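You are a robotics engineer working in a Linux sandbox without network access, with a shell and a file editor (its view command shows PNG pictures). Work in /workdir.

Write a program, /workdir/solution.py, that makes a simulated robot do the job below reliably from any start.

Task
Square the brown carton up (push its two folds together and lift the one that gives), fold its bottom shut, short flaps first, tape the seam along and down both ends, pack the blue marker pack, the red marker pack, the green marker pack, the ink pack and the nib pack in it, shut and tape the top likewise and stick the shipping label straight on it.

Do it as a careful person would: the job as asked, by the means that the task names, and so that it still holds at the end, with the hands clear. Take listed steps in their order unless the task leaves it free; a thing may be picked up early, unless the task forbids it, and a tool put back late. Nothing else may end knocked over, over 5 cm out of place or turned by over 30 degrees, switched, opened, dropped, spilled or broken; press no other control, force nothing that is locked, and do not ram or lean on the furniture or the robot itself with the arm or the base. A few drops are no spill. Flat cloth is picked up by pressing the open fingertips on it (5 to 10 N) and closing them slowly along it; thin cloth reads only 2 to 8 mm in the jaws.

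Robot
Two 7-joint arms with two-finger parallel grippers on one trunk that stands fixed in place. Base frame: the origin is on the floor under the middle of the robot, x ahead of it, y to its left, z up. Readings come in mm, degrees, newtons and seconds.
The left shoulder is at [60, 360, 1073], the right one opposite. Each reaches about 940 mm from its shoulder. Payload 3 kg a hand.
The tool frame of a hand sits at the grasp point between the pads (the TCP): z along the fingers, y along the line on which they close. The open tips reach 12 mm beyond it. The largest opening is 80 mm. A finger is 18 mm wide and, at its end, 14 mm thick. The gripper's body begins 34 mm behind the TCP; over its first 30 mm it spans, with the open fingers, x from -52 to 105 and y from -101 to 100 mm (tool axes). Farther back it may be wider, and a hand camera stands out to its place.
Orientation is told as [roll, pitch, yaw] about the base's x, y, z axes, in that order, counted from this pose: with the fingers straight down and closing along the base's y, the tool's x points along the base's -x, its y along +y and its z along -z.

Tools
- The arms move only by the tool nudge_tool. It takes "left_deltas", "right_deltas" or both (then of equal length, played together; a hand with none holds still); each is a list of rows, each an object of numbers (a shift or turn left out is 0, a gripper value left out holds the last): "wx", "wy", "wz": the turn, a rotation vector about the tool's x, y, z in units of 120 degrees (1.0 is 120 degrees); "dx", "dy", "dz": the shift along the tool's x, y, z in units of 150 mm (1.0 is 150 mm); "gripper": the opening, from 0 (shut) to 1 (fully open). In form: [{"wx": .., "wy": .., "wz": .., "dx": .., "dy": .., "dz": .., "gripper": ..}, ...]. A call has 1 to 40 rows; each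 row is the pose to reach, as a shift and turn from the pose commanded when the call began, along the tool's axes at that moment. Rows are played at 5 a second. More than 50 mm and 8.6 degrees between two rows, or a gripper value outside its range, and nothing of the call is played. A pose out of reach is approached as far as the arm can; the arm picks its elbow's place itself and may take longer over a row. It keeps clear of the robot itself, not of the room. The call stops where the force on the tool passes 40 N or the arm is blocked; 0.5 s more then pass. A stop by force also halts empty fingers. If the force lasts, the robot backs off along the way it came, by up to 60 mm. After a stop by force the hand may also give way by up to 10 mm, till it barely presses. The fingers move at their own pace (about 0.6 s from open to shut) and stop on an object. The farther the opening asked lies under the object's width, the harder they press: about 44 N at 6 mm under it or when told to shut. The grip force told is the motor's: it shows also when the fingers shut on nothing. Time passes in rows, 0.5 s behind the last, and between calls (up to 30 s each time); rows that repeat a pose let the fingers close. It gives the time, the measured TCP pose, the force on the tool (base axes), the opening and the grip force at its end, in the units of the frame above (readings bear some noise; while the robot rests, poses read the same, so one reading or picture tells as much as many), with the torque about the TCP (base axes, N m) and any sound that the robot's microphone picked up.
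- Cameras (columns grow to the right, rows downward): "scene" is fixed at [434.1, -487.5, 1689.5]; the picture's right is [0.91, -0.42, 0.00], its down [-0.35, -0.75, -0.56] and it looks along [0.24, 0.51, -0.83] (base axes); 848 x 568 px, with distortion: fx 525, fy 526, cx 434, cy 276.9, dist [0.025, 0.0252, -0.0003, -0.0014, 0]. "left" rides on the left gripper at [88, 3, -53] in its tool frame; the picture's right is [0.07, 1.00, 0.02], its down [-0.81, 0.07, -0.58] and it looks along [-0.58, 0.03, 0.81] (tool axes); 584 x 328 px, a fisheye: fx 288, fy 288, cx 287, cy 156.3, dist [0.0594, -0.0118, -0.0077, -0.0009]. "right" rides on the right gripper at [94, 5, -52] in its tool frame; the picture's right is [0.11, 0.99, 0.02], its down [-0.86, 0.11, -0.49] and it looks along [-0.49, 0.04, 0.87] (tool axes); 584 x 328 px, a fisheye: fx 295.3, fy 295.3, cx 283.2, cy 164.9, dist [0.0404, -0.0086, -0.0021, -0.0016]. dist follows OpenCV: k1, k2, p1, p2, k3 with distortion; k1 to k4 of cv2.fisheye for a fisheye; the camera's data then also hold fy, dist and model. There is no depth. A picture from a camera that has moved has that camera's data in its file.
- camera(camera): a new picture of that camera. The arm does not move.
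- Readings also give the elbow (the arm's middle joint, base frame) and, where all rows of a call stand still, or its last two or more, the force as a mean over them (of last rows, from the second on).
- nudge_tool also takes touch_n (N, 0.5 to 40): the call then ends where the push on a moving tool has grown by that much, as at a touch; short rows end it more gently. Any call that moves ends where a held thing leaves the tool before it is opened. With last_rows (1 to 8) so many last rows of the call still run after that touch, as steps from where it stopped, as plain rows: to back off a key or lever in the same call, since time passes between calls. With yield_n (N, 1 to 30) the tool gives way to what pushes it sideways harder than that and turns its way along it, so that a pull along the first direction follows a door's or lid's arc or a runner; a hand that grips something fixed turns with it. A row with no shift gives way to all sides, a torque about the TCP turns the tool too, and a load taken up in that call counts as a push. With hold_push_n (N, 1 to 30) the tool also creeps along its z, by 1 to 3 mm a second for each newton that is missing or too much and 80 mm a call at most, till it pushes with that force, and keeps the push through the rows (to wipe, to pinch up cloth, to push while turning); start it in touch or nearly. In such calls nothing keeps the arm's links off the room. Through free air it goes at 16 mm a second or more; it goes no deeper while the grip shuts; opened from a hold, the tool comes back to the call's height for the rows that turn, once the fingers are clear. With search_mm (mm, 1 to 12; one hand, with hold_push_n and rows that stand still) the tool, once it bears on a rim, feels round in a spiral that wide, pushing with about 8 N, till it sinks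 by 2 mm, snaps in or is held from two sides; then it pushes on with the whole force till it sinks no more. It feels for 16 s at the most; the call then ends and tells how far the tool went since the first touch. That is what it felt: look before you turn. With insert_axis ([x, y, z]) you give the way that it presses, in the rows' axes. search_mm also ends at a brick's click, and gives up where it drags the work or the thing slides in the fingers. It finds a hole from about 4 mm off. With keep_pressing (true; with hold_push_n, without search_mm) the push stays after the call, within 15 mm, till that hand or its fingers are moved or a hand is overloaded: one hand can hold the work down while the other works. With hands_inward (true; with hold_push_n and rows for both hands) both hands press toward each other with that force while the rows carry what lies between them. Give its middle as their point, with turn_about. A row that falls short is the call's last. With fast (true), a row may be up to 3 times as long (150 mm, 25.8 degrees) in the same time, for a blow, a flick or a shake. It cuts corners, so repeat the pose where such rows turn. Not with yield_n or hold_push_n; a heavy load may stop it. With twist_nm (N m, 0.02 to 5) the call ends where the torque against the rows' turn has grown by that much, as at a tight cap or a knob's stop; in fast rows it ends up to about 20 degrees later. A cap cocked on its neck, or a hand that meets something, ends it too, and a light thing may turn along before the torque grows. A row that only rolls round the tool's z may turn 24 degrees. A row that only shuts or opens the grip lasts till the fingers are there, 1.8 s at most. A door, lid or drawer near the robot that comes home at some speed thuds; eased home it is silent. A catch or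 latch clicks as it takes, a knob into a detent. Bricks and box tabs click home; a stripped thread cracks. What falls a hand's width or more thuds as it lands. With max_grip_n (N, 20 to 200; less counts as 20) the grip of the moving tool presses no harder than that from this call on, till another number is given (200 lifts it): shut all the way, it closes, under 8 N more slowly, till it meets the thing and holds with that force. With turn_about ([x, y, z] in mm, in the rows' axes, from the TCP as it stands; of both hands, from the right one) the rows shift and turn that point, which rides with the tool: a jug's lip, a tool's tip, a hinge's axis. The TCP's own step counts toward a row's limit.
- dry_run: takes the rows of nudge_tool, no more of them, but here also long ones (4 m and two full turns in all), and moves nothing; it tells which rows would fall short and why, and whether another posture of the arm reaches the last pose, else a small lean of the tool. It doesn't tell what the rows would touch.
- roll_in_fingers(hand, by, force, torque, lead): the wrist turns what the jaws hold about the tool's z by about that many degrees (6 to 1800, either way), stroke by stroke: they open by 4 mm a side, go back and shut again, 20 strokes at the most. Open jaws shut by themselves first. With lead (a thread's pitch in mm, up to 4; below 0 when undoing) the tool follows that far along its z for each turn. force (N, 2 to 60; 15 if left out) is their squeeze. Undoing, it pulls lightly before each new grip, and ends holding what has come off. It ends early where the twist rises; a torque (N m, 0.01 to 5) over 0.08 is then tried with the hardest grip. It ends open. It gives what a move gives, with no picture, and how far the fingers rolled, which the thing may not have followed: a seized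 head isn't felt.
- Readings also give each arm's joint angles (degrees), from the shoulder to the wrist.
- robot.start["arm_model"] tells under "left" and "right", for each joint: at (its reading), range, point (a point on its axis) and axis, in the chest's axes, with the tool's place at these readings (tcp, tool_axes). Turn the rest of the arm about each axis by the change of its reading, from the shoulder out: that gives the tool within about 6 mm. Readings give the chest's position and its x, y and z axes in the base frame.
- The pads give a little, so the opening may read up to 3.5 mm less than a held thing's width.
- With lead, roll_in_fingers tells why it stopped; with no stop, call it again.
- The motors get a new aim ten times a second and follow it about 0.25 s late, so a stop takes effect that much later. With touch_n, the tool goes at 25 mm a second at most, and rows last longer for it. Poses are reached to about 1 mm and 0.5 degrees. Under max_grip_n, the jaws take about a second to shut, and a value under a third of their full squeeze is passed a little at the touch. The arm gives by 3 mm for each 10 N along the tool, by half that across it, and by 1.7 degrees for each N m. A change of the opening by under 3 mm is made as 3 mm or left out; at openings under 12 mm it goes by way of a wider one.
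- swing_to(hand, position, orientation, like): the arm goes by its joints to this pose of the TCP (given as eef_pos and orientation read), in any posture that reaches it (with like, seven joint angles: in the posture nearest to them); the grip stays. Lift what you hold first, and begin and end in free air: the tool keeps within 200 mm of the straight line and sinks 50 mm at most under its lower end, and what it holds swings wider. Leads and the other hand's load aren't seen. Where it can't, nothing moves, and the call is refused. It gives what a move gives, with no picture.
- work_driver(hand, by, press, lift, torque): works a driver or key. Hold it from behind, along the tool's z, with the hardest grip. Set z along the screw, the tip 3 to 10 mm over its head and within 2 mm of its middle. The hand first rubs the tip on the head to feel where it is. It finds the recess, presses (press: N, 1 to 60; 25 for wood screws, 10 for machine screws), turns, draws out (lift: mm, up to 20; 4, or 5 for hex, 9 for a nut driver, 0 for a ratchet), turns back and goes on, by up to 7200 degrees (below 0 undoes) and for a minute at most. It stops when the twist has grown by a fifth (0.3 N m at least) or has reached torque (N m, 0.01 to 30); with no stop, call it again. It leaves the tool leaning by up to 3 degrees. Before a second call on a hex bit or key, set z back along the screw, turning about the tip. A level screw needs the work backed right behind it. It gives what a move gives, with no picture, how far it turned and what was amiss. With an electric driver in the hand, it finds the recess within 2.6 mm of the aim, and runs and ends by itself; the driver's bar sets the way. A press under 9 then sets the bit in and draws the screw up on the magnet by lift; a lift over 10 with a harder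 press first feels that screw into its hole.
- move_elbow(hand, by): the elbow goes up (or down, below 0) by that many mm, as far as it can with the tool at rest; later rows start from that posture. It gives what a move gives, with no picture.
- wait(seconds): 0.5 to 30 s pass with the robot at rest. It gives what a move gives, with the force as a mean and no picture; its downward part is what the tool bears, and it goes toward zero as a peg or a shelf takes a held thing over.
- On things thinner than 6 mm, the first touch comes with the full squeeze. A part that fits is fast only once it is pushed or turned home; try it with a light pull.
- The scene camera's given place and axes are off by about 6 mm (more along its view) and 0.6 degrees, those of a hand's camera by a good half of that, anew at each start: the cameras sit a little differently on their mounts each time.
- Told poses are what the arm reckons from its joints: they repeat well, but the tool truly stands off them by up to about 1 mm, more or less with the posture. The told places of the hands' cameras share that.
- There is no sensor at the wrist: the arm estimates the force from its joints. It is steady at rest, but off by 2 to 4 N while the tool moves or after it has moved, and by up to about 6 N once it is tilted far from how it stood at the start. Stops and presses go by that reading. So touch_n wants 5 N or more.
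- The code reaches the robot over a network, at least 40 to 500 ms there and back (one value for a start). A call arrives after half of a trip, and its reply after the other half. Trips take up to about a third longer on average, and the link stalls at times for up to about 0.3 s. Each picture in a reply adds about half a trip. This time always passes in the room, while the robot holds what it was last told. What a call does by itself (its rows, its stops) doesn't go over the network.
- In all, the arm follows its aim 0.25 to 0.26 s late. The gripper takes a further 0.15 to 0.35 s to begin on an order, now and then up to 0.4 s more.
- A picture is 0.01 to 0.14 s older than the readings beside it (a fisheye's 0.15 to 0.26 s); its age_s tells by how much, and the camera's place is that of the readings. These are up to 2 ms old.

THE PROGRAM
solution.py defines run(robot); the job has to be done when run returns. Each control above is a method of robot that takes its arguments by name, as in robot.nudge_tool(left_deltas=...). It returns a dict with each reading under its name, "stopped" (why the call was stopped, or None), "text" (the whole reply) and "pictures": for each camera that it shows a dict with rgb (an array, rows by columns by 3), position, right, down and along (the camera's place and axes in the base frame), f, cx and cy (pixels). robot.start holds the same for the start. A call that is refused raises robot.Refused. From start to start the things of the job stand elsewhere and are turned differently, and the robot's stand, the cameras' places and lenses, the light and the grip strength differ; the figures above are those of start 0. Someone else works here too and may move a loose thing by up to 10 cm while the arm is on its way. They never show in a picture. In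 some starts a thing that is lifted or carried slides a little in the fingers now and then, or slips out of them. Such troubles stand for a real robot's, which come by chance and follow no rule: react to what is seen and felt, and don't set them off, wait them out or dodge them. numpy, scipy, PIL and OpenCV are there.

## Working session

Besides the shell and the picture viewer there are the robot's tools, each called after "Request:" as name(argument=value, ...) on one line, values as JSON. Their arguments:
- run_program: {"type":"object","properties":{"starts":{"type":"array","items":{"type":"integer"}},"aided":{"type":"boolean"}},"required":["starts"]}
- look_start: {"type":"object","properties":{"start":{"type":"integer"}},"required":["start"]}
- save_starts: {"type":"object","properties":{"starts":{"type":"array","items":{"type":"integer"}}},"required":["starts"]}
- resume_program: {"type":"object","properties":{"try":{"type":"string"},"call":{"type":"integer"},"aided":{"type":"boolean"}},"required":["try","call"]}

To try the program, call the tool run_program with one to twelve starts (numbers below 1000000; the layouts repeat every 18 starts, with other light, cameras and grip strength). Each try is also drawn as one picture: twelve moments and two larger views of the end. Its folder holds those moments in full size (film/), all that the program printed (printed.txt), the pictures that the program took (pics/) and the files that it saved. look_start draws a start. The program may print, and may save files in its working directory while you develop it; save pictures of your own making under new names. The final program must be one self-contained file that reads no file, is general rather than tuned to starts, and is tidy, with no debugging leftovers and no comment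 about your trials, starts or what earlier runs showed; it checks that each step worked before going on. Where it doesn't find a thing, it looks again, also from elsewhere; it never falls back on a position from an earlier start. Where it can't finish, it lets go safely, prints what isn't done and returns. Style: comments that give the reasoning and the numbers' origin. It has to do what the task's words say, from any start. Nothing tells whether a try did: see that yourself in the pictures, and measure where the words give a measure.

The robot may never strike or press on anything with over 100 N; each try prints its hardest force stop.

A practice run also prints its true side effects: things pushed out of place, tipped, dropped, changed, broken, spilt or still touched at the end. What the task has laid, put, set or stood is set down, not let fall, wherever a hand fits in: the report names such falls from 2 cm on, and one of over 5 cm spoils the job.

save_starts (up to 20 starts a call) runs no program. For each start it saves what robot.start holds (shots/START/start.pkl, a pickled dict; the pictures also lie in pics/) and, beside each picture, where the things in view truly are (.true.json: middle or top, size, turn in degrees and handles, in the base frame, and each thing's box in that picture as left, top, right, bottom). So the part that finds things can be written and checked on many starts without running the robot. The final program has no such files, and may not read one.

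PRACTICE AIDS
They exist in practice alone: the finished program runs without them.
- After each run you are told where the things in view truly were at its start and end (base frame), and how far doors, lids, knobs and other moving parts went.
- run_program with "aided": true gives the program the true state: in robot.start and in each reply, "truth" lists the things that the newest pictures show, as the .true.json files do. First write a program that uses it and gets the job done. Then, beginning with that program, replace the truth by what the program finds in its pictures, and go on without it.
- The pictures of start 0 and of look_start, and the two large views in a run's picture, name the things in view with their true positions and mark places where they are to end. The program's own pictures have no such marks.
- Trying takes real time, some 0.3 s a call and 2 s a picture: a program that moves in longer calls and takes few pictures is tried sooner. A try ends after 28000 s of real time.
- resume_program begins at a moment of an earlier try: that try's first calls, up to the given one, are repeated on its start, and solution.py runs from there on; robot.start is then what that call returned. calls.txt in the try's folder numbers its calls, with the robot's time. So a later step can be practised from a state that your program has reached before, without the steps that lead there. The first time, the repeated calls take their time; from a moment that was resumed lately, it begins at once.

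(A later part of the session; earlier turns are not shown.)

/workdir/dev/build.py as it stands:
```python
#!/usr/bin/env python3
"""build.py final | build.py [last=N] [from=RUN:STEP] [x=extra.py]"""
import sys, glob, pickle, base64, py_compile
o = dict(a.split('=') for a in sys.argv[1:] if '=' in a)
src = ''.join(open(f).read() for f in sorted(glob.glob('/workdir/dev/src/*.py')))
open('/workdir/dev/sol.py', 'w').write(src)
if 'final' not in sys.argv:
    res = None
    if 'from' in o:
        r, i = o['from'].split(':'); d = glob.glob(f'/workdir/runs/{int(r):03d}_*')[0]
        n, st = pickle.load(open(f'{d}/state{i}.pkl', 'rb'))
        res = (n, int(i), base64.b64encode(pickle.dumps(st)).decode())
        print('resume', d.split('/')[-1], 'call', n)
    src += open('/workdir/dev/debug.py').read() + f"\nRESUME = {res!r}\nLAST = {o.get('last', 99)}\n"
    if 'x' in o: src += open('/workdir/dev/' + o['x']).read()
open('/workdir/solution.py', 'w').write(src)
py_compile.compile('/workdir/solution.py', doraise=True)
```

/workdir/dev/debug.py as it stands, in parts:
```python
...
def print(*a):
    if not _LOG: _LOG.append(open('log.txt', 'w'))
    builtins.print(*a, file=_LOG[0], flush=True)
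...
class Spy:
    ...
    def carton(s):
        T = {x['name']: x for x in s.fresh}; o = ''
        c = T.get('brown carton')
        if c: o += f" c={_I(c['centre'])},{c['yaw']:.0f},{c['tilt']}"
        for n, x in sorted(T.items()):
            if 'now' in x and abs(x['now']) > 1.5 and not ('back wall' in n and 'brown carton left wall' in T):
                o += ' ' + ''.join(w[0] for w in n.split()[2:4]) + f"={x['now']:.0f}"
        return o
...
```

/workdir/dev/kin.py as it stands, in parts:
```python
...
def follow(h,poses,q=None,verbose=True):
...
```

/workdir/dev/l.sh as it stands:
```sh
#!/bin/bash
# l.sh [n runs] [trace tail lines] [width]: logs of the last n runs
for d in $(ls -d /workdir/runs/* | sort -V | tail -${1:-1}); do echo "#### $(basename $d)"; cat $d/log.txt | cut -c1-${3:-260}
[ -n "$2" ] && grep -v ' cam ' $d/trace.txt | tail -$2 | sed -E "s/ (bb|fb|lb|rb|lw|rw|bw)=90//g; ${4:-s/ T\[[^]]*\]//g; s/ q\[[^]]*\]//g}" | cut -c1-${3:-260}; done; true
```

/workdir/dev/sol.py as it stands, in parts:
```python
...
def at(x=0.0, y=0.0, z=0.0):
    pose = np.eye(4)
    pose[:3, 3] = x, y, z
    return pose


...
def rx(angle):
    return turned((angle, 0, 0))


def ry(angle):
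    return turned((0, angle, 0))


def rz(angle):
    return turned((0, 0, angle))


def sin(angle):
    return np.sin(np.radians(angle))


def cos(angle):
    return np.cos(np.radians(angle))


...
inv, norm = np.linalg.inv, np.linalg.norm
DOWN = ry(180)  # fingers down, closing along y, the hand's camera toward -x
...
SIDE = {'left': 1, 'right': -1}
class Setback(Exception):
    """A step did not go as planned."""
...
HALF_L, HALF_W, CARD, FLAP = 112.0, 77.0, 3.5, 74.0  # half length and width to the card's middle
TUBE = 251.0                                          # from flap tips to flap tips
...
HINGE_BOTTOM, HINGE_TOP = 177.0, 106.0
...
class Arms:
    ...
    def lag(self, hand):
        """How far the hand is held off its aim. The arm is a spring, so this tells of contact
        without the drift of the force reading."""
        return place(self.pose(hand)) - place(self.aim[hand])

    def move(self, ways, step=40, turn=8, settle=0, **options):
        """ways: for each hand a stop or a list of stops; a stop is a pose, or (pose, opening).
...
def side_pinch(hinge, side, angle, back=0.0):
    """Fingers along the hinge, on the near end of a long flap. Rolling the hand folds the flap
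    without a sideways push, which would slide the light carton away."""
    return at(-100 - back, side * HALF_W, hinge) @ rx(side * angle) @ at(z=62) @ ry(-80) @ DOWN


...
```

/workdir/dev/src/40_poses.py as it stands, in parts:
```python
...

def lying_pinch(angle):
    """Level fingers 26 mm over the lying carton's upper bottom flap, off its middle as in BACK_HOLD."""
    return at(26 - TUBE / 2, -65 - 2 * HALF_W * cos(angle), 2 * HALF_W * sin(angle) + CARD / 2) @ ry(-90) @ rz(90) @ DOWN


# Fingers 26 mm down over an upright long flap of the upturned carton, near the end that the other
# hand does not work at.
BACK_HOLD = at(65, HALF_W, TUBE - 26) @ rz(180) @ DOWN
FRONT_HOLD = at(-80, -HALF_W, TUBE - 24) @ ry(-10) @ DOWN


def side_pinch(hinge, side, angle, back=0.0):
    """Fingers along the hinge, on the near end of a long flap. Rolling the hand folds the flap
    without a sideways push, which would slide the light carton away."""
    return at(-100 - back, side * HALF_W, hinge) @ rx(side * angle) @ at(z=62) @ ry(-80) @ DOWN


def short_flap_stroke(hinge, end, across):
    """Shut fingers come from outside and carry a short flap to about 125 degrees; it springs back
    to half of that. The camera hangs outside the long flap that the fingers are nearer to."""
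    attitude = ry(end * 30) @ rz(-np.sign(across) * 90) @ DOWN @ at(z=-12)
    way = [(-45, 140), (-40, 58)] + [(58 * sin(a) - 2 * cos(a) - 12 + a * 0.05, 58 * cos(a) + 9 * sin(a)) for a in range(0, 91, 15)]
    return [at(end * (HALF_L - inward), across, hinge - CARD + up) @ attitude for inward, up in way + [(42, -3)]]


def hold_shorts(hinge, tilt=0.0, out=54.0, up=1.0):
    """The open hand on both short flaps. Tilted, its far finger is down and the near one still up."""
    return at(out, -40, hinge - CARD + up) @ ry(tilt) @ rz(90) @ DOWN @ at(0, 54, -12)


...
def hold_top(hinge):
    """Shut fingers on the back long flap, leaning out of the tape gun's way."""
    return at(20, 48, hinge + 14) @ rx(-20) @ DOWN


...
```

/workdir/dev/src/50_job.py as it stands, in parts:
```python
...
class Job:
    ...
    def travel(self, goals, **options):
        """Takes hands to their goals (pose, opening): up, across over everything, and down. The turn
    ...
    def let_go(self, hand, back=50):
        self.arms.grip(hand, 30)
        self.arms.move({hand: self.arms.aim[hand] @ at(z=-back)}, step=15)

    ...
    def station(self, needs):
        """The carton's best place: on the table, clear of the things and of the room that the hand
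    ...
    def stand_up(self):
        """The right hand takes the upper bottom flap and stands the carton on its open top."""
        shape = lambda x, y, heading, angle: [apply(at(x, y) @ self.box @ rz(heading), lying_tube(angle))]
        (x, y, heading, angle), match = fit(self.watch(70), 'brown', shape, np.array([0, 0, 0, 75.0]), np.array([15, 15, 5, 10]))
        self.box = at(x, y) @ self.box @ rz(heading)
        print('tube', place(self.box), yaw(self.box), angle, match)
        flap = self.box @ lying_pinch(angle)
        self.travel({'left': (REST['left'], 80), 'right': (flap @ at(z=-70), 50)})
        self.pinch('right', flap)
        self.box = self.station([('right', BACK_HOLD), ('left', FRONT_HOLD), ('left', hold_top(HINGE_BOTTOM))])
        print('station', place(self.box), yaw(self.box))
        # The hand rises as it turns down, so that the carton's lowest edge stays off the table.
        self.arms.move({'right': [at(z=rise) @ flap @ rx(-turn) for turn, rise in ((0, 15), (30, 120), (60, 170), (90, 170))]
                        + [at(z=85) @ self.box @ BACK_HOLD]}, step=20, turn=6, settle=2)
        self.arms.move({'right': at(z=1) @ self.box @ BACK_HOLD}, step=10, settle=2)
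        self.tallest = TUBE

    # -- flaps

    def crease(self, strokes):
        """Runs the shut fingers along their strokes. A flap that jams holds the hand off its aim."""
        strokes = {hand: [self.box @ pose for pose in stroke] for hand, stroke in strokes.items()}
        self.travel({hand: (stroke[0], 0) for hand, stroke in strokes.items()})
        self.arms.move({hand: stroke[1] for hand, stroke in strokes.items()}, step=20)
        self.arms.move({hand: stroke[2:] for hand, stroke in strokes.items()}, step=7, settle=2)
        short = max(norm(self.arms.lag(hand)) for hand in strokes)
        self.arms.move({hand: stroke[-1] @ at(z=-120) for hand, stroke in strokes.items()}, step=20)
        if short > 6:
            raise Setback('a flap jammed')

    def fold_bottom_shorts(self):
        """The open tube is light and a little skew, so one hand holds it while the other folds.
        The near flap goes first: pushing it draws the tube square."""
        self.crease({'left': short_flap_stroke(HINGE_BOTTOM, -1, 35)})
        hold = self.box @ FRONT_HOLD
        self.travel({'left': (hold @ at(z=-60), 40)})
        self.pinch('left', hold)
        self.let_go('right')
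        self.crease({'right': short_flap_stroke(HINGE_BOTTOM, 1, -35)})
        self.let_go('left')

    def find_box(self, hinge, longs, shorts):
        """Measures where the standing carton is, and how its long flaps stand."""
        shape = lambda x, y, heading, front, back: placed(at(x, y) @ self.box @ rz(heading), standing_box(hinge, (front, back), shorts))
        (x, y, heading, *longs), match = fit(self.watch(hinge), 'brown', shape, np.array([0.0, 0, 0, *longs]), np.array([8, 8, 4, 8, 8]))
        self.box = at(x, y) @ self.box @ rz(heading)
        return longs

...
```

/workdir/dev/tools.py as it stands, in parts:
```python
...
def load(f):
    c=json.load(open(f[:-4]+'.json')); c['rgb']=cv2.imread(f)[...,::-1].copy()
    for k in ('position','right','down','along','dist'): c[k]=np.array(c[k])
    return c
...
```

```bash
cd /workdir/dev && python3 - <<'E'
p='src/40_poses.py'; s=open(p).read()
a=s.index("def lying_pinch"); b=s.index("def side_pinch")
s=s[:a]+'''def lying_pinch(angle):
    """Level fingers 26 mm over the lying carton's upper bottom flap."""
    return at(26 - TUBE / 2, -2 * HALF_W * cos(angle), 2 * HALF_W * sin(angle) + CARD / 2) @ ry(-90) @ rz(90) @ DOWN


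STANDING_PINCH = at(0, HALF_W, TUBE - 26) @ rz(180) @ DOWN  # the same hold once the carton stands


'''+s[b:]
a=s.index("def short_flap_stroke"); b=s.index("def hold_shorts")
s=s[:a]+'''def short_flap_stroke(hinge, end):
    """Shut fingers come from outside and carry a short flap to about 115 degrees; it springs back
    to half of that. Each stage: tip inward and up from the hinge, and the outward lean that keeps
    the two palms apart. 30 mm off the seam, a long flap passes between palm and camera."""
    stages = [(-40, 110, 5), (-36, 56, 5), (-14, 54, 12), (12, 47, 28), (32, 34, 40), (42, 18, 44), (42, 6, 44), (40, -3, 44)]
    return [at(end * (HALF_L - inward), -30, hinge - CARD + up) @ ry(end * lean) @ rz(90) @ DOWN @ at(z=-12)
            for inward, up, lean in stages]


'''+s[b:]
open(p,'w').write(s)
p='src/50_job.py'; s=open(p).read()
s=s.replace("self.station([('right', BACK_HOLD), ('left', FRONT_HOLD), ('left', hold_top(HINGE_BOTTOM))])",
 "self.station([('right', pose) for pose in (STANDING_PINCH, *short_flap_stroke(HINGE_BOTTOM, 1))] + [('left', hold_top(HINGE_BOTTOM))])")
s=s.replace("BACK_HOLD","STANDING_PINCH").replace("""        self.tallest = TUBE
""","""        self.let_go('right')
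        self.box, self.tallest = self.box @ at(-HALF_W * cos(angle)), TUBE
""")
a=s.index("    def crease("); b=s.index("    def find_box")
s=s[:a]+'''    def fold_shorts(self, hinge):
        """Both short flaps at once: the two pushes cancel, where one alone would slide or shear the
        carton. Going in between the long flaps, the short ones draw it fully square."""
        strokes = {hand: [self.box @ pose for pose in short_flap_stroke(hinge, -side)] for hand, side in SIDE.items()}
        self.travel({hand: (stroke[0], 0) for hand, stroke in strokes.items()})
        self.arms.move({hand: stroke[1] for hand, stroke in strokes.items()}, step=20)
        for k in range(2, 8):
            self.arms.move({hand: stroke[k] for hand, stroke in strokes.items()}, step=7, turn=4, settle=2)
        short = max(norm(self.arms.lag(hand)) for hand in strokes)
        self.arms.move({hand: at(z=110) @ stroke[-1] for hand, stroke in strokes.items()}, step=20)
        if short > 7:
            raise Setback('a short flap jammed')

    def fold_bottom_shorts(self):
        self.fold_shorts(HINGE_BOTTOM)

'''+s[b:]
open(p,'w').write(s)
E
python3 build.py from=50:2
```

```text
resume 050_start42 call 53
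```

Request:
resume_program(try="050_start42", call=53, aided=true)

```text
start 42: the program ran to its end; ended at 182 s after 27 calls; force stops 0; side effects: order carton left bottom is still touched; order carton back bottom is still touched; order carton right bottom is still touched; picture: runs/052_start42/film.png
truly, at the start (base frame, mm): brown carton middle [697.0, 68.0, 746.0], turned -93.0 degrees; marker pack middle [612.0, 304.0, 755.0], turned -94.0 degrees; brown carton inside top [652.0, 70.0, 822.0], turned -93.0 degrees; marker pack middle [799.0, 295.0, 755.0], turned -76.0 degrees; marker pack middle [705.0, 258.0, 755.0], turned -105.0 degrees; ink pack middle [911.0, 237.0, 764.0], turned -113.0 degrees; nib pack middle [862.0, 393.0, 764.0], turned -84.0 degrees; shipping label middle [869.0, -442.0, 819.0], turned -85.0 degrees; brown carton right bottom flap middle [603.0, -113.0, 748.0], turned to -0.0 degrees (shut 90.0, open 0.0); brown carton back bottom flap middle [601.0, -78.0, 755.0], turned to 0.0 degrees (shut 90.0, open 0.0); brown carton right wall middle [688.0, -117.0, 748.0], turned to 2.0 degrees (shut 90.0, open 0.0); brown carton back wall middle [690.0, -82.0, 755.0], turned to 178.0 degrees (shut 90.0, open 0.0); red tape gun middle [691.0, -283.0, 773.0], turned -8.0 degrees; brown carton right top flap middle [773.0, -121.0, 748.0], turned to -0.0 degrees (shut 90.0, open 0.0); brown carton back top flap middle [779.0, -86.0, 755.0], turned to 0.0 degrees (shut 90.0, open 0.0); brown carton front bottom flap middle [608.0, 72.0, 746.0], turned to 0.0 degrees (shut 90.0, open 0.0)
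truly, at the end (base frame, mm): brown carton middle [590.0, -42.0, 870.0], turned -52.0 degrees; marker pack middle [612.0, 304.0, 755.0], turned -94.0 degrees; marker pack middle [799.0, 295.0, 755.0], turned -76.0 degrees; marker pack middle [705.0, 258.0, 755.0], turned -105.0 degrees; ink pack middle [911.0, 237.0, 764.0], turned -113.0 degrees; nib pack middle [862.0, 393.0, 764.0], turned -84.0 degrees; shipping label middle [869.0, -442.0, 819.0], turned -85.0 degrees; brown carton left bottom flap middle [605.0, 60.0, 918.0], turned to 89.0 degrees (shut 90.0, open 0.0); brown carton front bottom flap middle [590.0, -42.0, 959.0], turned to 0.0 degrees (shut 90.0, open 0.0); brown carton right bottom flap middle [699.0, -53.0, 918.0], turned to 89.0 degrees (shut 90.0, open 0.0); brown carton back bottom flap middle [688.0, 28.0, 939.0], turned to 61.2 degrees (shut 90.0, open 0.0); brown carton left wall middle [582.0, 91.0, 870.0], turned to 87.4 degrees (shut 90.0, open 0.0); brown carton right wall middle [721.0, -84.0, 870.0], turned to 87.4 degrees (shut 90.0, open 0.0); brown carton back wall middle [714.0, 49.0, 870.0], turned to 92.6 degrees (shut 90.0, open 0.0); brown carton front top flap middle [589.0, -42.0, 782.0], turned to -0.5 degrees (shut 90.0, open 0.0); brown carton left top flap middle [582.0, 91.0, 785.0], turned to 0.0 degrees (shut 90.0, open 0.0)
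truly, parts that move: brown carton right bottom flap turns from 90 (shut) to 0 (open) degrees: -0 at the start, -0 to 106.6 on the way, 89 at the end; brown carton back bottom flap turns from 90 (shut) to 0 (open) degrees: 0 at the start, -2.6 to 61.2 on the way, 61.2 at the end; brown carton right wall turns from 90 (shut) to 0 (open) degrees: 2 at the start, 2 to 89.9 on the way, 87.4 at the end; brown carton back wall turns from 90 (shut) to 0 (open) degrees: 178 at the start, 90.1 to 178 on the way, 92.6 at the end; brown carton right top flap turns from 90 (shut) to 0 (open) degrees: -0 at the start, -0 to -0 on the way, 0 at the end; brown carton back top flap turns from 90 (shut) to 0 (open) degrees: 0 at the start, 0 to 0.4 on the way, 0.4 at the end; brown carton front bottom flap turns from 90 (shut) to 0 (open) degrees: 0 at the start, 0 to 0 on the way, 0 at the end; brown carton left wall turns from 90 (shut) to 0 (open) degrees: 81.9 at the start, 80.8 to 89.9 on the way, 87.4 at the end
```

```bash
cd /workdir/dev && ./l.sh 1 30 230
```

```text
#### 052_start42
== 2 standing the carton up call=53 t=112 real=0 c=[642,-66,746],-89,0 lw=82 rw=82
tube [641.4 -65.2 744.6] 1.035875841097923 80.43794159319995 0.9306339282995164
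station [660.  -10.  744.6] -50.0
== 3 folding the short bottom flaps call=63 t=140 real=31 c=[585,-38,870],-50,90 lw=81 rw=81
== 4 folding the long bottom flaps call=72 t=159 real=47 c=[594,-48,870],-50,90 lb=56 lw=90 rb=55 rw=90
  box: [655,0,-50] moved [1.6,2.6,-0.4] [-1,2] err [1.1,0.9,-0.4]  c=[594,-48,870],-50,90 lb=56 lw=90 rb=55 rw=90
FAILED 80 Setback('the arm stopped (out of reach)') 
54 travel:557<look:576 L[515,120,395] e[-0.2,-0.0,-0.3] F[0,0,2] g79.8 R[510,-220,405] e[-0.2,-0.2,0.1] F[1,0,1] g80.1 c=[642,-66,746],-89,0 lw=82 rw=82
57 travel:557<stand_up:728 L[450,400,335] e[-0.4,0.5,0.1] F[0,0,1] g79.8 R[472,-94,154] e[-0.3,0.3,0.3] F[1,2,3] g50.1 c=[642,-66,746],-89,0 lw=82 rw=82
58 pinch:563<stand_up:729 R[542,-93,154] e[0.1,-0.2,0.2] F[0,3,2] g50.1 c=[642,-66,746],-89,0 lw=82 rw=82
59 pinch:564<stand_up:729 R[542,-93,154] e[0.0,-0.1,0.2] F[0,2,2] g3.3 c=[641,-66,746],-90,0 lw=82 rw=82
60 stand_up:733 R[719,39,310] e[0.9,0.2,0.6] F[-1,-1,1] g3.3 c=[589,-35,947],-50,87 bb=-3 lw=81 rw=81
61 stand_up:735 R[719,39,226] e[-0.1,-0.1,1.2] F[0,-1,0] g3.3 c=[585,-37,872],-50,90 lw=81 rw=81
62 let_go:569<stand_up:736 R[719,39,226] e[-0.2,-0.2,0.2] F[0,-1,0] g30.3 c=[585,-38,870],-50,90 lw=81 rw=81
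63 let_go:570<stand_up:736 R[719,39,276] e[-0.6,0.0,0.2] F[0,-1,0] g30.3 c=[585,-38,870],-50,90 lw=81 rw=81
64 travel:557<fold_shorts:745 L[530,98,295] e[-0.2,-0.3,-0.9] F[0,0,1] g0.0 R[727,-137,295] e[-0.1,-0.5,0.4] F[1,0,0] g0.0 c=[585,-38,870],-50,90 lw=81 rw=81
65 fold_shorts:746<fold_bottom_shorts:755 L[533,95,241] e[-0.1,0.7,0.2] F[0,-1,3] g0.0 R[725,-134,241] e[0.4,-0.2,1.0] F[0,-1,1] g0.0 c=[585,-38,870],-50,90 lw=81 rw=81
66 fold_shorts:748<fold_bottom_shorts:755 L[546,79,239] e[0.1,0.2,0.2] F[-1,2,2] g0.0 R[711,-118,239] e[0.3,0.1,0.4] F[2,0,-1] g0.0 c=[591,-43,871],-50,90 lb=2 lw=81 rb=2 rw=81
67 fold_shorts:748<fold_bottom_shorts:755 L[561,61,231] e[-0.5,1.2,-0.4] F[-4,5,0] g0.0 R[697,-100,231] e[1.7,-1.6,0.6] F[3,-4,-3] g0.0 c=[595,-48,871],-50,90 lb=24 lw=89 rb=24 rw=89
68 fold_shorts:748<fold_bottom_shorts:755 L[572,48,217] e[-0.9,1.7,-0.1] F[-5,4,1] g0.0 R[685,-87,217] e[0.9,-1.2,1.3] F[2,-4,-3] g0.0 c=[595,-48,870],-50,90 lb=44 rb=44
69 fold_shorts:748<fold_bottom_shorts:755 L[578,41,200] e[-0.7,1.7,1.8] F[-4,2,5] g0.0 R[679,-79,200] e[1.2,-0.4,3.4] F[1,-3,2] g0.0 c=[595,-48,870],-50,90 lb=71 rb=70
70 fold_shorts:748<fold_bottom_shorts:755 L[578,41,188] e[0.6,-0.1,2.7] F[2,-2,7] g0.0 R[679,-79,188] e[-0.9,1.8,3.2] F[-2,0,2] g0.0 c=[595,-48,870],-50,90 lb=92 rb=91
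71 fold_shorts:748<fold_bottom_shorts:755 L[577,42,179] e[0.5,-0.8,2.3] F[1,-2,6] g0.0 R[680,-81,179] e[-1.4,2.4,2.6] F[-2,1,2] g0.0 c=[595,-48,870],-50,90 lb=108 rb=107
72 fold_shorts:750<fold_bottom_shorts:755 L[577,42,289] e[-0.8,-0.1,0.1] F[-1,1,0] g0.0 R[680,-81,289] e[0.2,-0.4,0.6] F[-1,0,-3] g0.0 c=[594,-48,870],-50,90 lb=56 rb=55
73 travel:557<look:576 L[498,224,457] e[0.1,0.2,0.3] F[-2,1,2] g80.1 R[493,-216,468] e[-0.1,0.0,0.2] F[0,1,0] g80.1 c=[594,-48,870],-50,90 lb=56 rb=55
76 travel:557<fold_longs:775 L[616,163,239] e[-0.4,-0.4,0.2] F[-2,1,1] g30.0 R[642,-47,327] e[-0.8,-0.3,0.6] F[-1,-2,-1] g80.1 c=[594,-48,870],-50,90 lb=56 rb=55
77 pinch:563<fold_longs:778 L[648,125,239] e[-0.2,0.1,0.3] F[-2,0,1] g30.0 c=[594,-48,870],-50,90 lb=56 rb=55
78 pinch:564<fold_longs:778 L[648,125,239] e[-0.2,0.3,0.3] F[-2,0,1] g3.3 c=[593,-46,870],-50,90 bb=2 lb=56 lw=89 rb=55 rw=89
79 fold_longs:780<fold_bottom_longs:765 R[624,-25,186] e[0.3,0.4,3.1] F[0,-1,7] g79.8 c=[588,-41,870],-51,90 bb=2 lb=88 lw=88 rb=87 rw=88
80 fold_longs:781<fold_bottom_longs:765 L[605,89,198] e[2.1,2.5,8.7] F[-3,0,2] g3.3 c=[589,-42,870],-52,90 bb=61 lb=89 lw=87 rb=89 rw=87 !!  left hand out of reach, approached as far as the arm can: row 14 (row 14: joint 5, 7 at i
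```

```bash
cd /workdir && tail -7 runs/052_*/trace.txt | grep -o '^[0-9]* \|q\[[^]]*\]\|!!.*' | tr '\n' ' '; python3 - <<'E'
import pickle
s=pickle.load(open('/workdir/shots/4/start.pkl','rb'))
print([(j['range']) for j in s['arm_model']['left']['joints']] if 'joints' in s['arm_model']['left'] else s['arm_model']['left'])
E
```

```text
74  75  76  q[-25,11,36,137,129,51,-161] q[21,25,0,85,24,80,-24] 77  q[-23,18,39,128,132,44,-164] 78  q[-23,18,39,128,132,45,-164] 79  q[37,27,-7,102,4,51,-11] 80  q[85,32,-62,139,163,69,-208] !!  left hand out of reach, approached as far as the arm can: row 14 (row 14: joint 5, 7 at its end (1 is at the shoulder); short by 4.0 mm and 3.0 degrees) {'at': [5.74, 1.06, 0.17, 122.0, 0.02, 56.87, 5.9], 'range': [[-164.0, 164.0], [-99.0, 99.0], [-164.0, 164.0], [6.0, 174.0], [-164.0, 164.0], [-33.0, 179.0], [-209.0, 119.0]], 'point': [[60.0, 360.0, 0.0], [60.0, 360.0, 0.0], [65.8, 359.4, 315.9], [147.9, 350.9, 314.4], [512.8, 313.2, 174.1], [512.8, 313.2, 174.1], [600.4, 304.1, 67.2]], 'axis': [[0.0, 0.0, -1.0], [0.0999, 0.995, 0.0], [-0.0184, 0.0019, -0.9998], [0.1029, 0.9947, -0.0001], [-0.8337, 0.0862, 0.5455], [0.1027, 0.9947, -0.0003], [-0.0012, 0.0004, 1.0]], 'slides': [False, False, False, False, False, False, False], 'tcp': [600.5, 304.1, -32.8], 'tool_axes': [[-1.0, -0.0001, -0.0012], [-0.0001, 1.0, -0.0004], [0.0012, -0.0004, -1.0]]}
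```

```bash
cd /workdir/dev
cat > t2.py <<'E'
from sol import *
import kin
UP=np.eye(4); UP[:3,:3]=np.array([(0,0,-1),(1,0,0),(0,-1,0)]).T
GRIP=at(-43,-17,31)@ry(-8)@DOWN
def gp(u,z,lean): return at(u,0,z)@ry(lean)@UP@at(-141.5,50.5,-29)@GRIP
pr=lambda T:(T[:3,3],T[:3,:3])
def rep(o): 
    Q=np.array([q for q,w in o]); return f"q1 {Q[:,0].min():.0f}..{Q[:,0].max():.0f} q3 {Q[:,2].min():.0f}..{Q[:,2].max():.0f} q4 {Q[:,3].min():.0f}..{Q[:,3].max():.0f} q5 {Q[:,4].min():.0f}..{Q[:,4].max():.0f} q6 {Q[:,5].min():.0f}..{Q[:,5].max():.0f} q7 {Q[:,6].min():.0f}..{Q[:,6].max():.0f} err {max(w for q,w in o):.0f}"
for h in (106,):
 for y in (-110,60):
  for phi in (0,-20,-40):
    B=at(650,y,740)@rz(phi)
    P=[at(600,-300,1000)@DOWN, at(680,-330,740)@gp(0,160,0), B@gp(140,h+30,0)]+[B@gp(*a) for a in ((126,h-55,30),(126,h,30),(100,h+14,0),(-105,h+14,0),(-126,h,-60),(-126,h-65,-60),(-126,h-65,-42))]
    print('gun',h,y,phi,rep(kin.follow('right',map(pr,P),verbose=False)[2:]))
  for phi in (-40,-60,-80):
    B=at(650,y,740)@rz(phi)
    P=[at(520,200,1060)@DOWN, at(560,150,1060)@rx(-80)@rz(90)@DOWN]+[B@side_pinch(h,s,a)@rz(180) for s in (1,-1) for a in (0,-62,0,70,0)]
    print('side',h,y,phi,rep(kin.follow('left',map(pr,P),verbose=False)[2:]))
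E
python3 t2.py; for r in 031 033 036; do grep -o 'r p=.*' ../runs/${r}_*/log.txt | sed 's/err=.*q=/q=/' | cut -c1-150; done
```

```text
gun 106 -110 0 q1 -164..-4 q3 15..164 q4 20..93 q5 -1..164 q6 -33..81 q7 -209..118 err 1596
gun 106 -110 -20 q1 -13..12 q3 14..29 q4 56..161 q5 80..151 q6 59..74 q7 -60..93 err 0
gun 106 -110 -40 q1 -44..-0 q3 14..75 q4 88..148 q5 97..164 q6 45..64 q7 -121..75 err 53
side 106 -110 -40 q1 -34..6 q3 23..75 q4 117..126 q5 136..164 q6 41..73 q7 -141..49 err 20
side 106 -110 -60 q1 -25..4 q3 20..55 q4 100..132 q5 102..161 q6 33..58 q7 -94..85 err 0
side 106 -110 -80 q1 -12..4 q3 16..40 q4 73..132 q5 84..130 q6 49..68 q7 -60..109 err 0
gun 106 60 0 q1 -164..11 q3 18..164 q4 6..43 q5 -1..164 q6 -33..66 q7 -209..119 err 1696
gun 106 60 -20 q1 -12..15 q3 17..59 q4 42..137 q5 80..164 q6 40..59 q7 -80..97 err 9
gun 106 60 -40 q1 -21..20 q3 21..83 q4 82..121 q5 104..164 q6 28..63 q7 -152..68 err 60
side 106 60 -40 q1 -51..-3 q3 13..70 q4 126..146 q5 120..164 q6 42..68 q7 -127..71 err 8
side 106 60 -60 q1 -37..-5 q3 9..51 q4 107..150 q5 95..145 q6 52..69 q7 -70..91 err 0
side 106 60 -80 q1 -16..-6 q3 8..20 q4 78..144 q5 81..111 q6 67..83 q7 -53..107 err 0
r p=[813.9, -22.8, 1064.9] o=[2.3, 82.2, -87.9] q=[-11, 59, 42, 63, 54, 60, 72] right joints allow a turn about the tool's z of: [50.0, -310.0]
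r p=[359.5, -23.3, 983.4] o=[85.0, 29.4, -9.3] q=[-43, -25, 76, 164, 132, 90, -28] right joints allow a turn about the tool's z of: [150.0, -210.0]
```

```bash
cd /workdir && grep -A6 '^def gun(' runs/036_*/solution.py; for r in 032 036; do echo "## $r"; grep -v '^[0-9]*  t=' runs/${r}_*/log.txt | cut -c1-200 | head -24; done
```

```text
def gun(b,tag):
    g=b.truth['red tape gun']
    extra=[l for l in b.last['text'].split('\n') if not l.startswith(('left', 'right', 'chest', 't:'))]
    print(b.n,tag,'e',b.pose('right')[0]-b.cmd['right'][0],'F',b.force('right'),'T',b.last['right_torque'],'gap',b.last['right_finger_gap'],'|',g['tilt'],g['foot_top_z'][0],extra or '',[x for x in b.fresh if 'tape' in x['name'] and 'gun' not in x['name']] or '')
GRIP=V(-43,-17,31); ROLLER=V(141.5,-50.5,29); TG=rpy(0,-8,0)
UP=np.column_stack([(0,0,-1),(1,0,0),(0,-1,0)]).astype(float)
def gp(p,G,pt=ROLLER):
## 032
1 str t=303 lF=[-1,2,3] e=0.9 g=79.8 rF=[-1,1,-7] e=0.1 g=22.1 c=[626,56,866] yaw=179 tilt=90 bb=40 bw=90 fb=39 lb=86 rb=86 rw=90
2 str t=306 lF=[-2,0,11] e=4.2 g=29.4 rF=[-1,1,-7] e=0.2 g=22.1 c=[626,58,866] yaw=179 tilt=90 bb=76 bw=90 fb=76 lb=89 rb=89 rw=90
3 z934 t=307 lF=[-1,0,11] e=3.3 g=29.1 rF=[-1,1,-7] e=0.3 g=22.1 c=[626,58,866] yaw=179 tilt=90 bb=87 bw=90 fb=87 lb=90 rb=90 rw=90
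4 z930 t=309 lF=[-2,-1,11] e=3.8 g=28.9 rF=[-1,1,-7] e=0.3 g=22.1 c=[626,58,866] yaw=179 tilt=90 bb=90 bw=90 fb=90 lb=90 rb=90 rw=90
5 x756 e [-0.4 -0.4 -0.1] F [ 0.6 -0.4 -6.2] T [0.42, -0.03, 0.15] gap 22.1 | 89 854.0  
6 x752 e [-0.4 -0.2  0.3] F [-0.1  1.3 -7.9] T [0.65, 0.13, 0.01] gap 22.1 | 89 854.0  
7 x749 e [ 0.9 -0.4  0.6] F [ 0.2  0.  -7.9] T [0.57, -0.22, -0.04] gap 22.1 | 89 854.0  
8 x746 e [0.6 0.  1. ] F [ 4.6  0.2 -7.8] T [0.56, -0.64, 0.01] gap 22.1 | 89 854.0  
9 z890 e [ 0.7 -0.2  1.3] F [ 1.6  1.4 -7.9] T [0.35, -0.57, -0.29] gap 22.1 | 89 879.0  
10 z915 e [0.  0.4 1. ] F [ 3.4  1.9 -7.5] T [0.5, -0.65, -0.06] gap 22.1 | 89 904.0 ['heard: rip'] 
12 edge e [ 0.1 -0.3  1. ] F [ 1.3  1.8 -5.6] T [0.5, -0.01, 0.18] gap 22.1 | 89 916.0  
13 top e [-0.2 -0.1  2.4] F [ 0.4  2.3 -0.6] T [0.71, 0.18, 0.0] gap 22.1 | 89 918.0 ['heard: rip, rip'] 
## 036
2 hold t=379 lF=[-3,1,16] e=8.8 g=0.0 rF=[0,1,-9] e=0.3 g=22.1 c=[629,57,866] yaw=179 tilt=90 bb=90 fb=90 lb=90 lw=90 rb=90 rw=90
3 x504 e [-0.4  0.5 -0.1] F [-1.5  1.  -6.6] T [0.29, 0.14, -0.07] gap 22.1 | 90 898.0  
4 x506 e [-0.7  0.  -0.6] F [-3.1  2.2 -7.1] T [0.32, 0.26, -0.13] gap 22.1 | 90 897.0  
5 x508 e [-1.8  0.2 -0.6] F [-4.8  1.8 -7.6] T [0.39, 0.51, -0.23] gap 22.1 | 90 896.0  
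6 down e [-1.1  0.2 -0.2] F [-3.4  1.9 -4.5] T [0.27, 0.64, 0.09] gap 22.1 | 90 869.0 ['heard: rip'] 
7 down e [-1.2  0.4  0. ] F [-4.3  0.3 -5.2] T [0.37, 0.54, -0.15] gap 22.1 | 90 842.0  
8 a55 e [-1.2  0.2 -0.1] F [-5.   0.1 -7. ] T [0.37, 0.56, -0.42] gap 22.1 | 90 841.0  
9 a50 e [-1.2  0.5  0.1] F [-3.5  1.4 -7.9] T [0.51, 0.64, -0.14] gap 22.1 | 90 842.0  
10 a46 e [-0.8  0.4 -0.6] F [-2.7  1.2 -7.5] T [0.42, 0.47, 0.0] gap 22.1 | 90 841.0  
11 a42 e [-0.9 -0.1 -0.5] F [-4.5  0.3 -7.8] T [0.39, 0.55, -0.18] gap 22.1 | 90 842.0 ['heard: snap'] 
12 a38 e [-1.1  0.3 -0.2] F [-5.8  0.  -8. ] T [0.42, 0.62, -0.3] gap 22.1 | 89 842.0  
13 a34 e [-2.7  0.9  0.5] F [-9.5  0.8 -4.1] T [0.59, 0.71, -0.03] gap 22.1 | 90 843.0  
14 a30 e [-3.2  1.1  1.5] F [-15.   -0.4   1. ] T [0.46, 0.74, -0.36] gap 22.1 | 90 844.0  
15 away e [-0.2 -0.3  0.2] F [ 0.3  1.4 -6.8] T [0.53, 0.28, 0.1] gap 22.1 | 90 844.0  
```

```bash
cd /workdir && for r in 044 045 046; do echo "######## $r"; n=$(grep -n '^def run' runs/${r}_*/solution.py | head -1 | cut -d: -f1); tail -n +$((n)) runs/${r}_*/solution.py; done; cut -c1-220 runs/046_*/log.txt | tail -12
```

```text
######## 044
def run(robot):
    b = Bot(robot)
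    def hands(C,th,sq,gap,phi=1):
        out={}
        for h,s in (('left',1),('right',-1)):
            B=rot('z',phi)@rot('y',th)
            R=B@rot('x',-90*s)@rpy(0,0,90*s)
            out[h]=(C+B@V(0,s*(78.75+12-sq),0),R,gap)
        return out
    def seq(ws,**kw): b.go(left=[x['left'] for x in ws],right=[x['right'] for x in ws],**kw)
    Z=V(0,0,1)
    b.go(right=[(V(470,-200,1050),None),(V(560,-300,1050),rpy())],left=[(V(560,280,1050),None),(V(560,280,1050),rpy())])
    P=V(619-65,-18,740+150)
    seq([hands(P+100*Z,-45,-60,36),hands(P,-45,-20,36)]); b.go(**hands(P,-45,6,36),step=5,hold=2); brief(b,'sq'); b.show('')
    P2=V(690,-17,740+113.75+65)
    seq([hands(P+90*Z,-45,6,36),hands(P2+75*Z,0,6,36),hands(P2+30*Z,45,6,36)],step=15,hold=2); brief(b,'turned'); b.show('')
    b.go(**hands(P2,45,6,36),step=5,hold=2); brief(b,'down')
    b.go(**hands(P2,45,-20,36),step=5); brief(b,'rel')
    P=V(690+29-88,-17,740+113.75+55)
    b.go(**hands(P,-90,-20,60)); b.go(**hands(P,-90,6,60),step=5,hold=2); brief(b,'sq')
    P2=V(650+55,-17,740+88)
    seq([hands(P+60*Z,-90,6,60),hands(P2+130*Z,-45,6,60),hands(P2+30*Z,0,6,60)],step=15,hold=2); brief(b,'turned')
    b.go(**hands(P2,0,6,60),step=5,hold=2); brief(b,'down'); b.show('')
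    b.go(**hands(P2,0,-20,60),step=5); brief(b,'rel')
    b.go(**hands(P2+170*Z,0,-60,60)); b.go(right=(V(520,-330,1080),rpy()),left=(V(607,320,950),rpy(0,0,3-90),75))
    print(b.truth['brown carton inside'])
    for (x,y,yaw),v,z in (((607,320,3),-32,150),((704,298,6),32,150)):
        R=rpy(0,0,yaw-90)
        b.go(left=[(V(x,y,1000),R,75),(V(x,y,790),R)]); b.go(left=(V(x,y,758),R),step=8,hold=3); brief(b,'at'); b.grip('left',0,max_grip_n=20); brief(b,'grip')
        b.go(left=[(V(x,y,980),R)],hold=4); brief(b,'up'); b.go(left=[(V(650,-17+v,980),rpy(0,0,1)),(V(650,-17+v,740+z),None)],step=15,hold=3); brief(b,'in'); b.cam('left')
        b.grip('left',60); lab(b,'drop')
        b.go(left=(V(650,-17,1000),None))
######## 045
def run(robot):
    b = Bot(robot)
    Z=V(0,0,1); B=rot('z',1); C=V(649.5,-18,740)
    def arc(s,a,r=55,up=0):
        R=B@rot('x',-s*(25-max(a,0)*.12))@rpy(0,0,-90*s)
        d=V(0,s*np.sin(np.radians(a)),np.cos(np.radians(a))); m=V(0,-s*np.cos(np.radians(a)),np.sin(np.radians(a)))
        tip=C+B@(V(0,s*77,104)+r*d+m*10)+Z*up
        return (tip-R@V(0,0,9),R,0)
    b.go(left=[(V(600,250,1020),None),arc(1,-5,up=60)],right=[(V(600,-280,1020),rpy(0,0,90)),arc(-1,-5,up=60)]); b.show('')
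    for a in (-5,15,35,55,75,95,110,125):
        b.go(left=arc(1,a),right=arc(-1,a),step=6,hold=2); brief(b,f'a{a}')
    b.cam('scene')
    b.go(left=[arc(1,a) for a in(100,70)]+[arc(1,70,up=130)],right=[arc(-1,a) for a in(100,70)]+[arc(-1,70,up=130)],step=10,hold=2); brief(b,'rel')
    b.go(right=(V(520,-330,1080),rpy()),left=(V(550,300,1050),rpy())); b.cam('scene')
######## 046
def run(robot):
    b = Bot(robot)
    Z=V(0,0,1); B=rot('z',1); C=V(649.5,-15.5,740)
    def put(x,y,yaw,top,s,th,u,v,psi,z,w):
        Q=rot('z',yaw); R=Q@rpy(0,th,0)   # camera toward Q@(-1,0,0)
        P=V(x,y,740+top)+Q@V(s,0,0)
        b.go(left=[(V(P[0]-30,P[1],1000),R,w+20),(P+40*Z,R)]); b.go(left=(P,R),step=8,hold=3); b.grip('left',0,max_grip_n=20)
        Rp=B@rpy(0,0,psi); T=C+B@V(u,v,z)
        b.go(left=[(V(P[0]-30,P[1],1020),R),(T+(290-z)*Z,Rp)]); packs(b); b.go(left=(T+50*Z,Rp),step=15); b.go(left=(T,Rp),step=5,hold=3); brief(b,'in'); packs(b); b.cam('left')
        b.grip('left',w+5); brief(b,'drop'); packs(b)
        b.go(left=(T+(260-z)*Z,None)); b.cam('left')
    put(607,320,-87,22,63,20,50,14,-11,77,53)
    put(704,298,96,22,63,20,-50,-14,169,77,53)
    put(810,298,-82,22,63,11,50,14,-11,77,53)
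    [('mar', [646.0, 9.0, 997.0], -10.0, 20)] []
6 in t=578 lF=[1,-1,1] e=0.8 g=52.0 rF=[0,-1,4] e=0.4 g=0.0 c=[648,62,792] yaw=1 tilt=89 bb=90 bt=-62 fb=90 ft=-75 lb=90 lw=90 rb=90 rw=90
    [('mar', [646.0, 10.0, 785.0], -10.0, 20)] []
8 drop t=580 lF=[0,0,2] e=0.9 g=58.0 rF=[0,-1,4] e=0.4 g=0.0 c=[648,62,792] yaw=1 tilt=89 bb=90 bt=-62 bw=90 fb=90 ft=-75 lb=90 rb=90 rw=90
    [('mar', [650.0, 10.0, 759.0], -11.0, 1)] []
[14] REACH t=596.7 stop=None
    l p=[626.2, 127.1, 1025.6] o=[3.2, 8.0, 139.6] err=[ -71.2 -233.6  263.6] F=[-0.9, -1.2, -0.3] gap=52.0 q=[85, 91, -110, 108, 94, 108, 118]
    r p=[520.2, -330.3, 1079.7] o=[0.0, -0.1, -0.2] err=[-0.2 -0.1  0.3] F=[-0.3, 0.0, 1.6] gap=0.0 q=[-116, 28, 125, 133, -24, 66, 23] left hand out of reach, approached as far as the arm can: row 18 (row 18: joint 7 at
```

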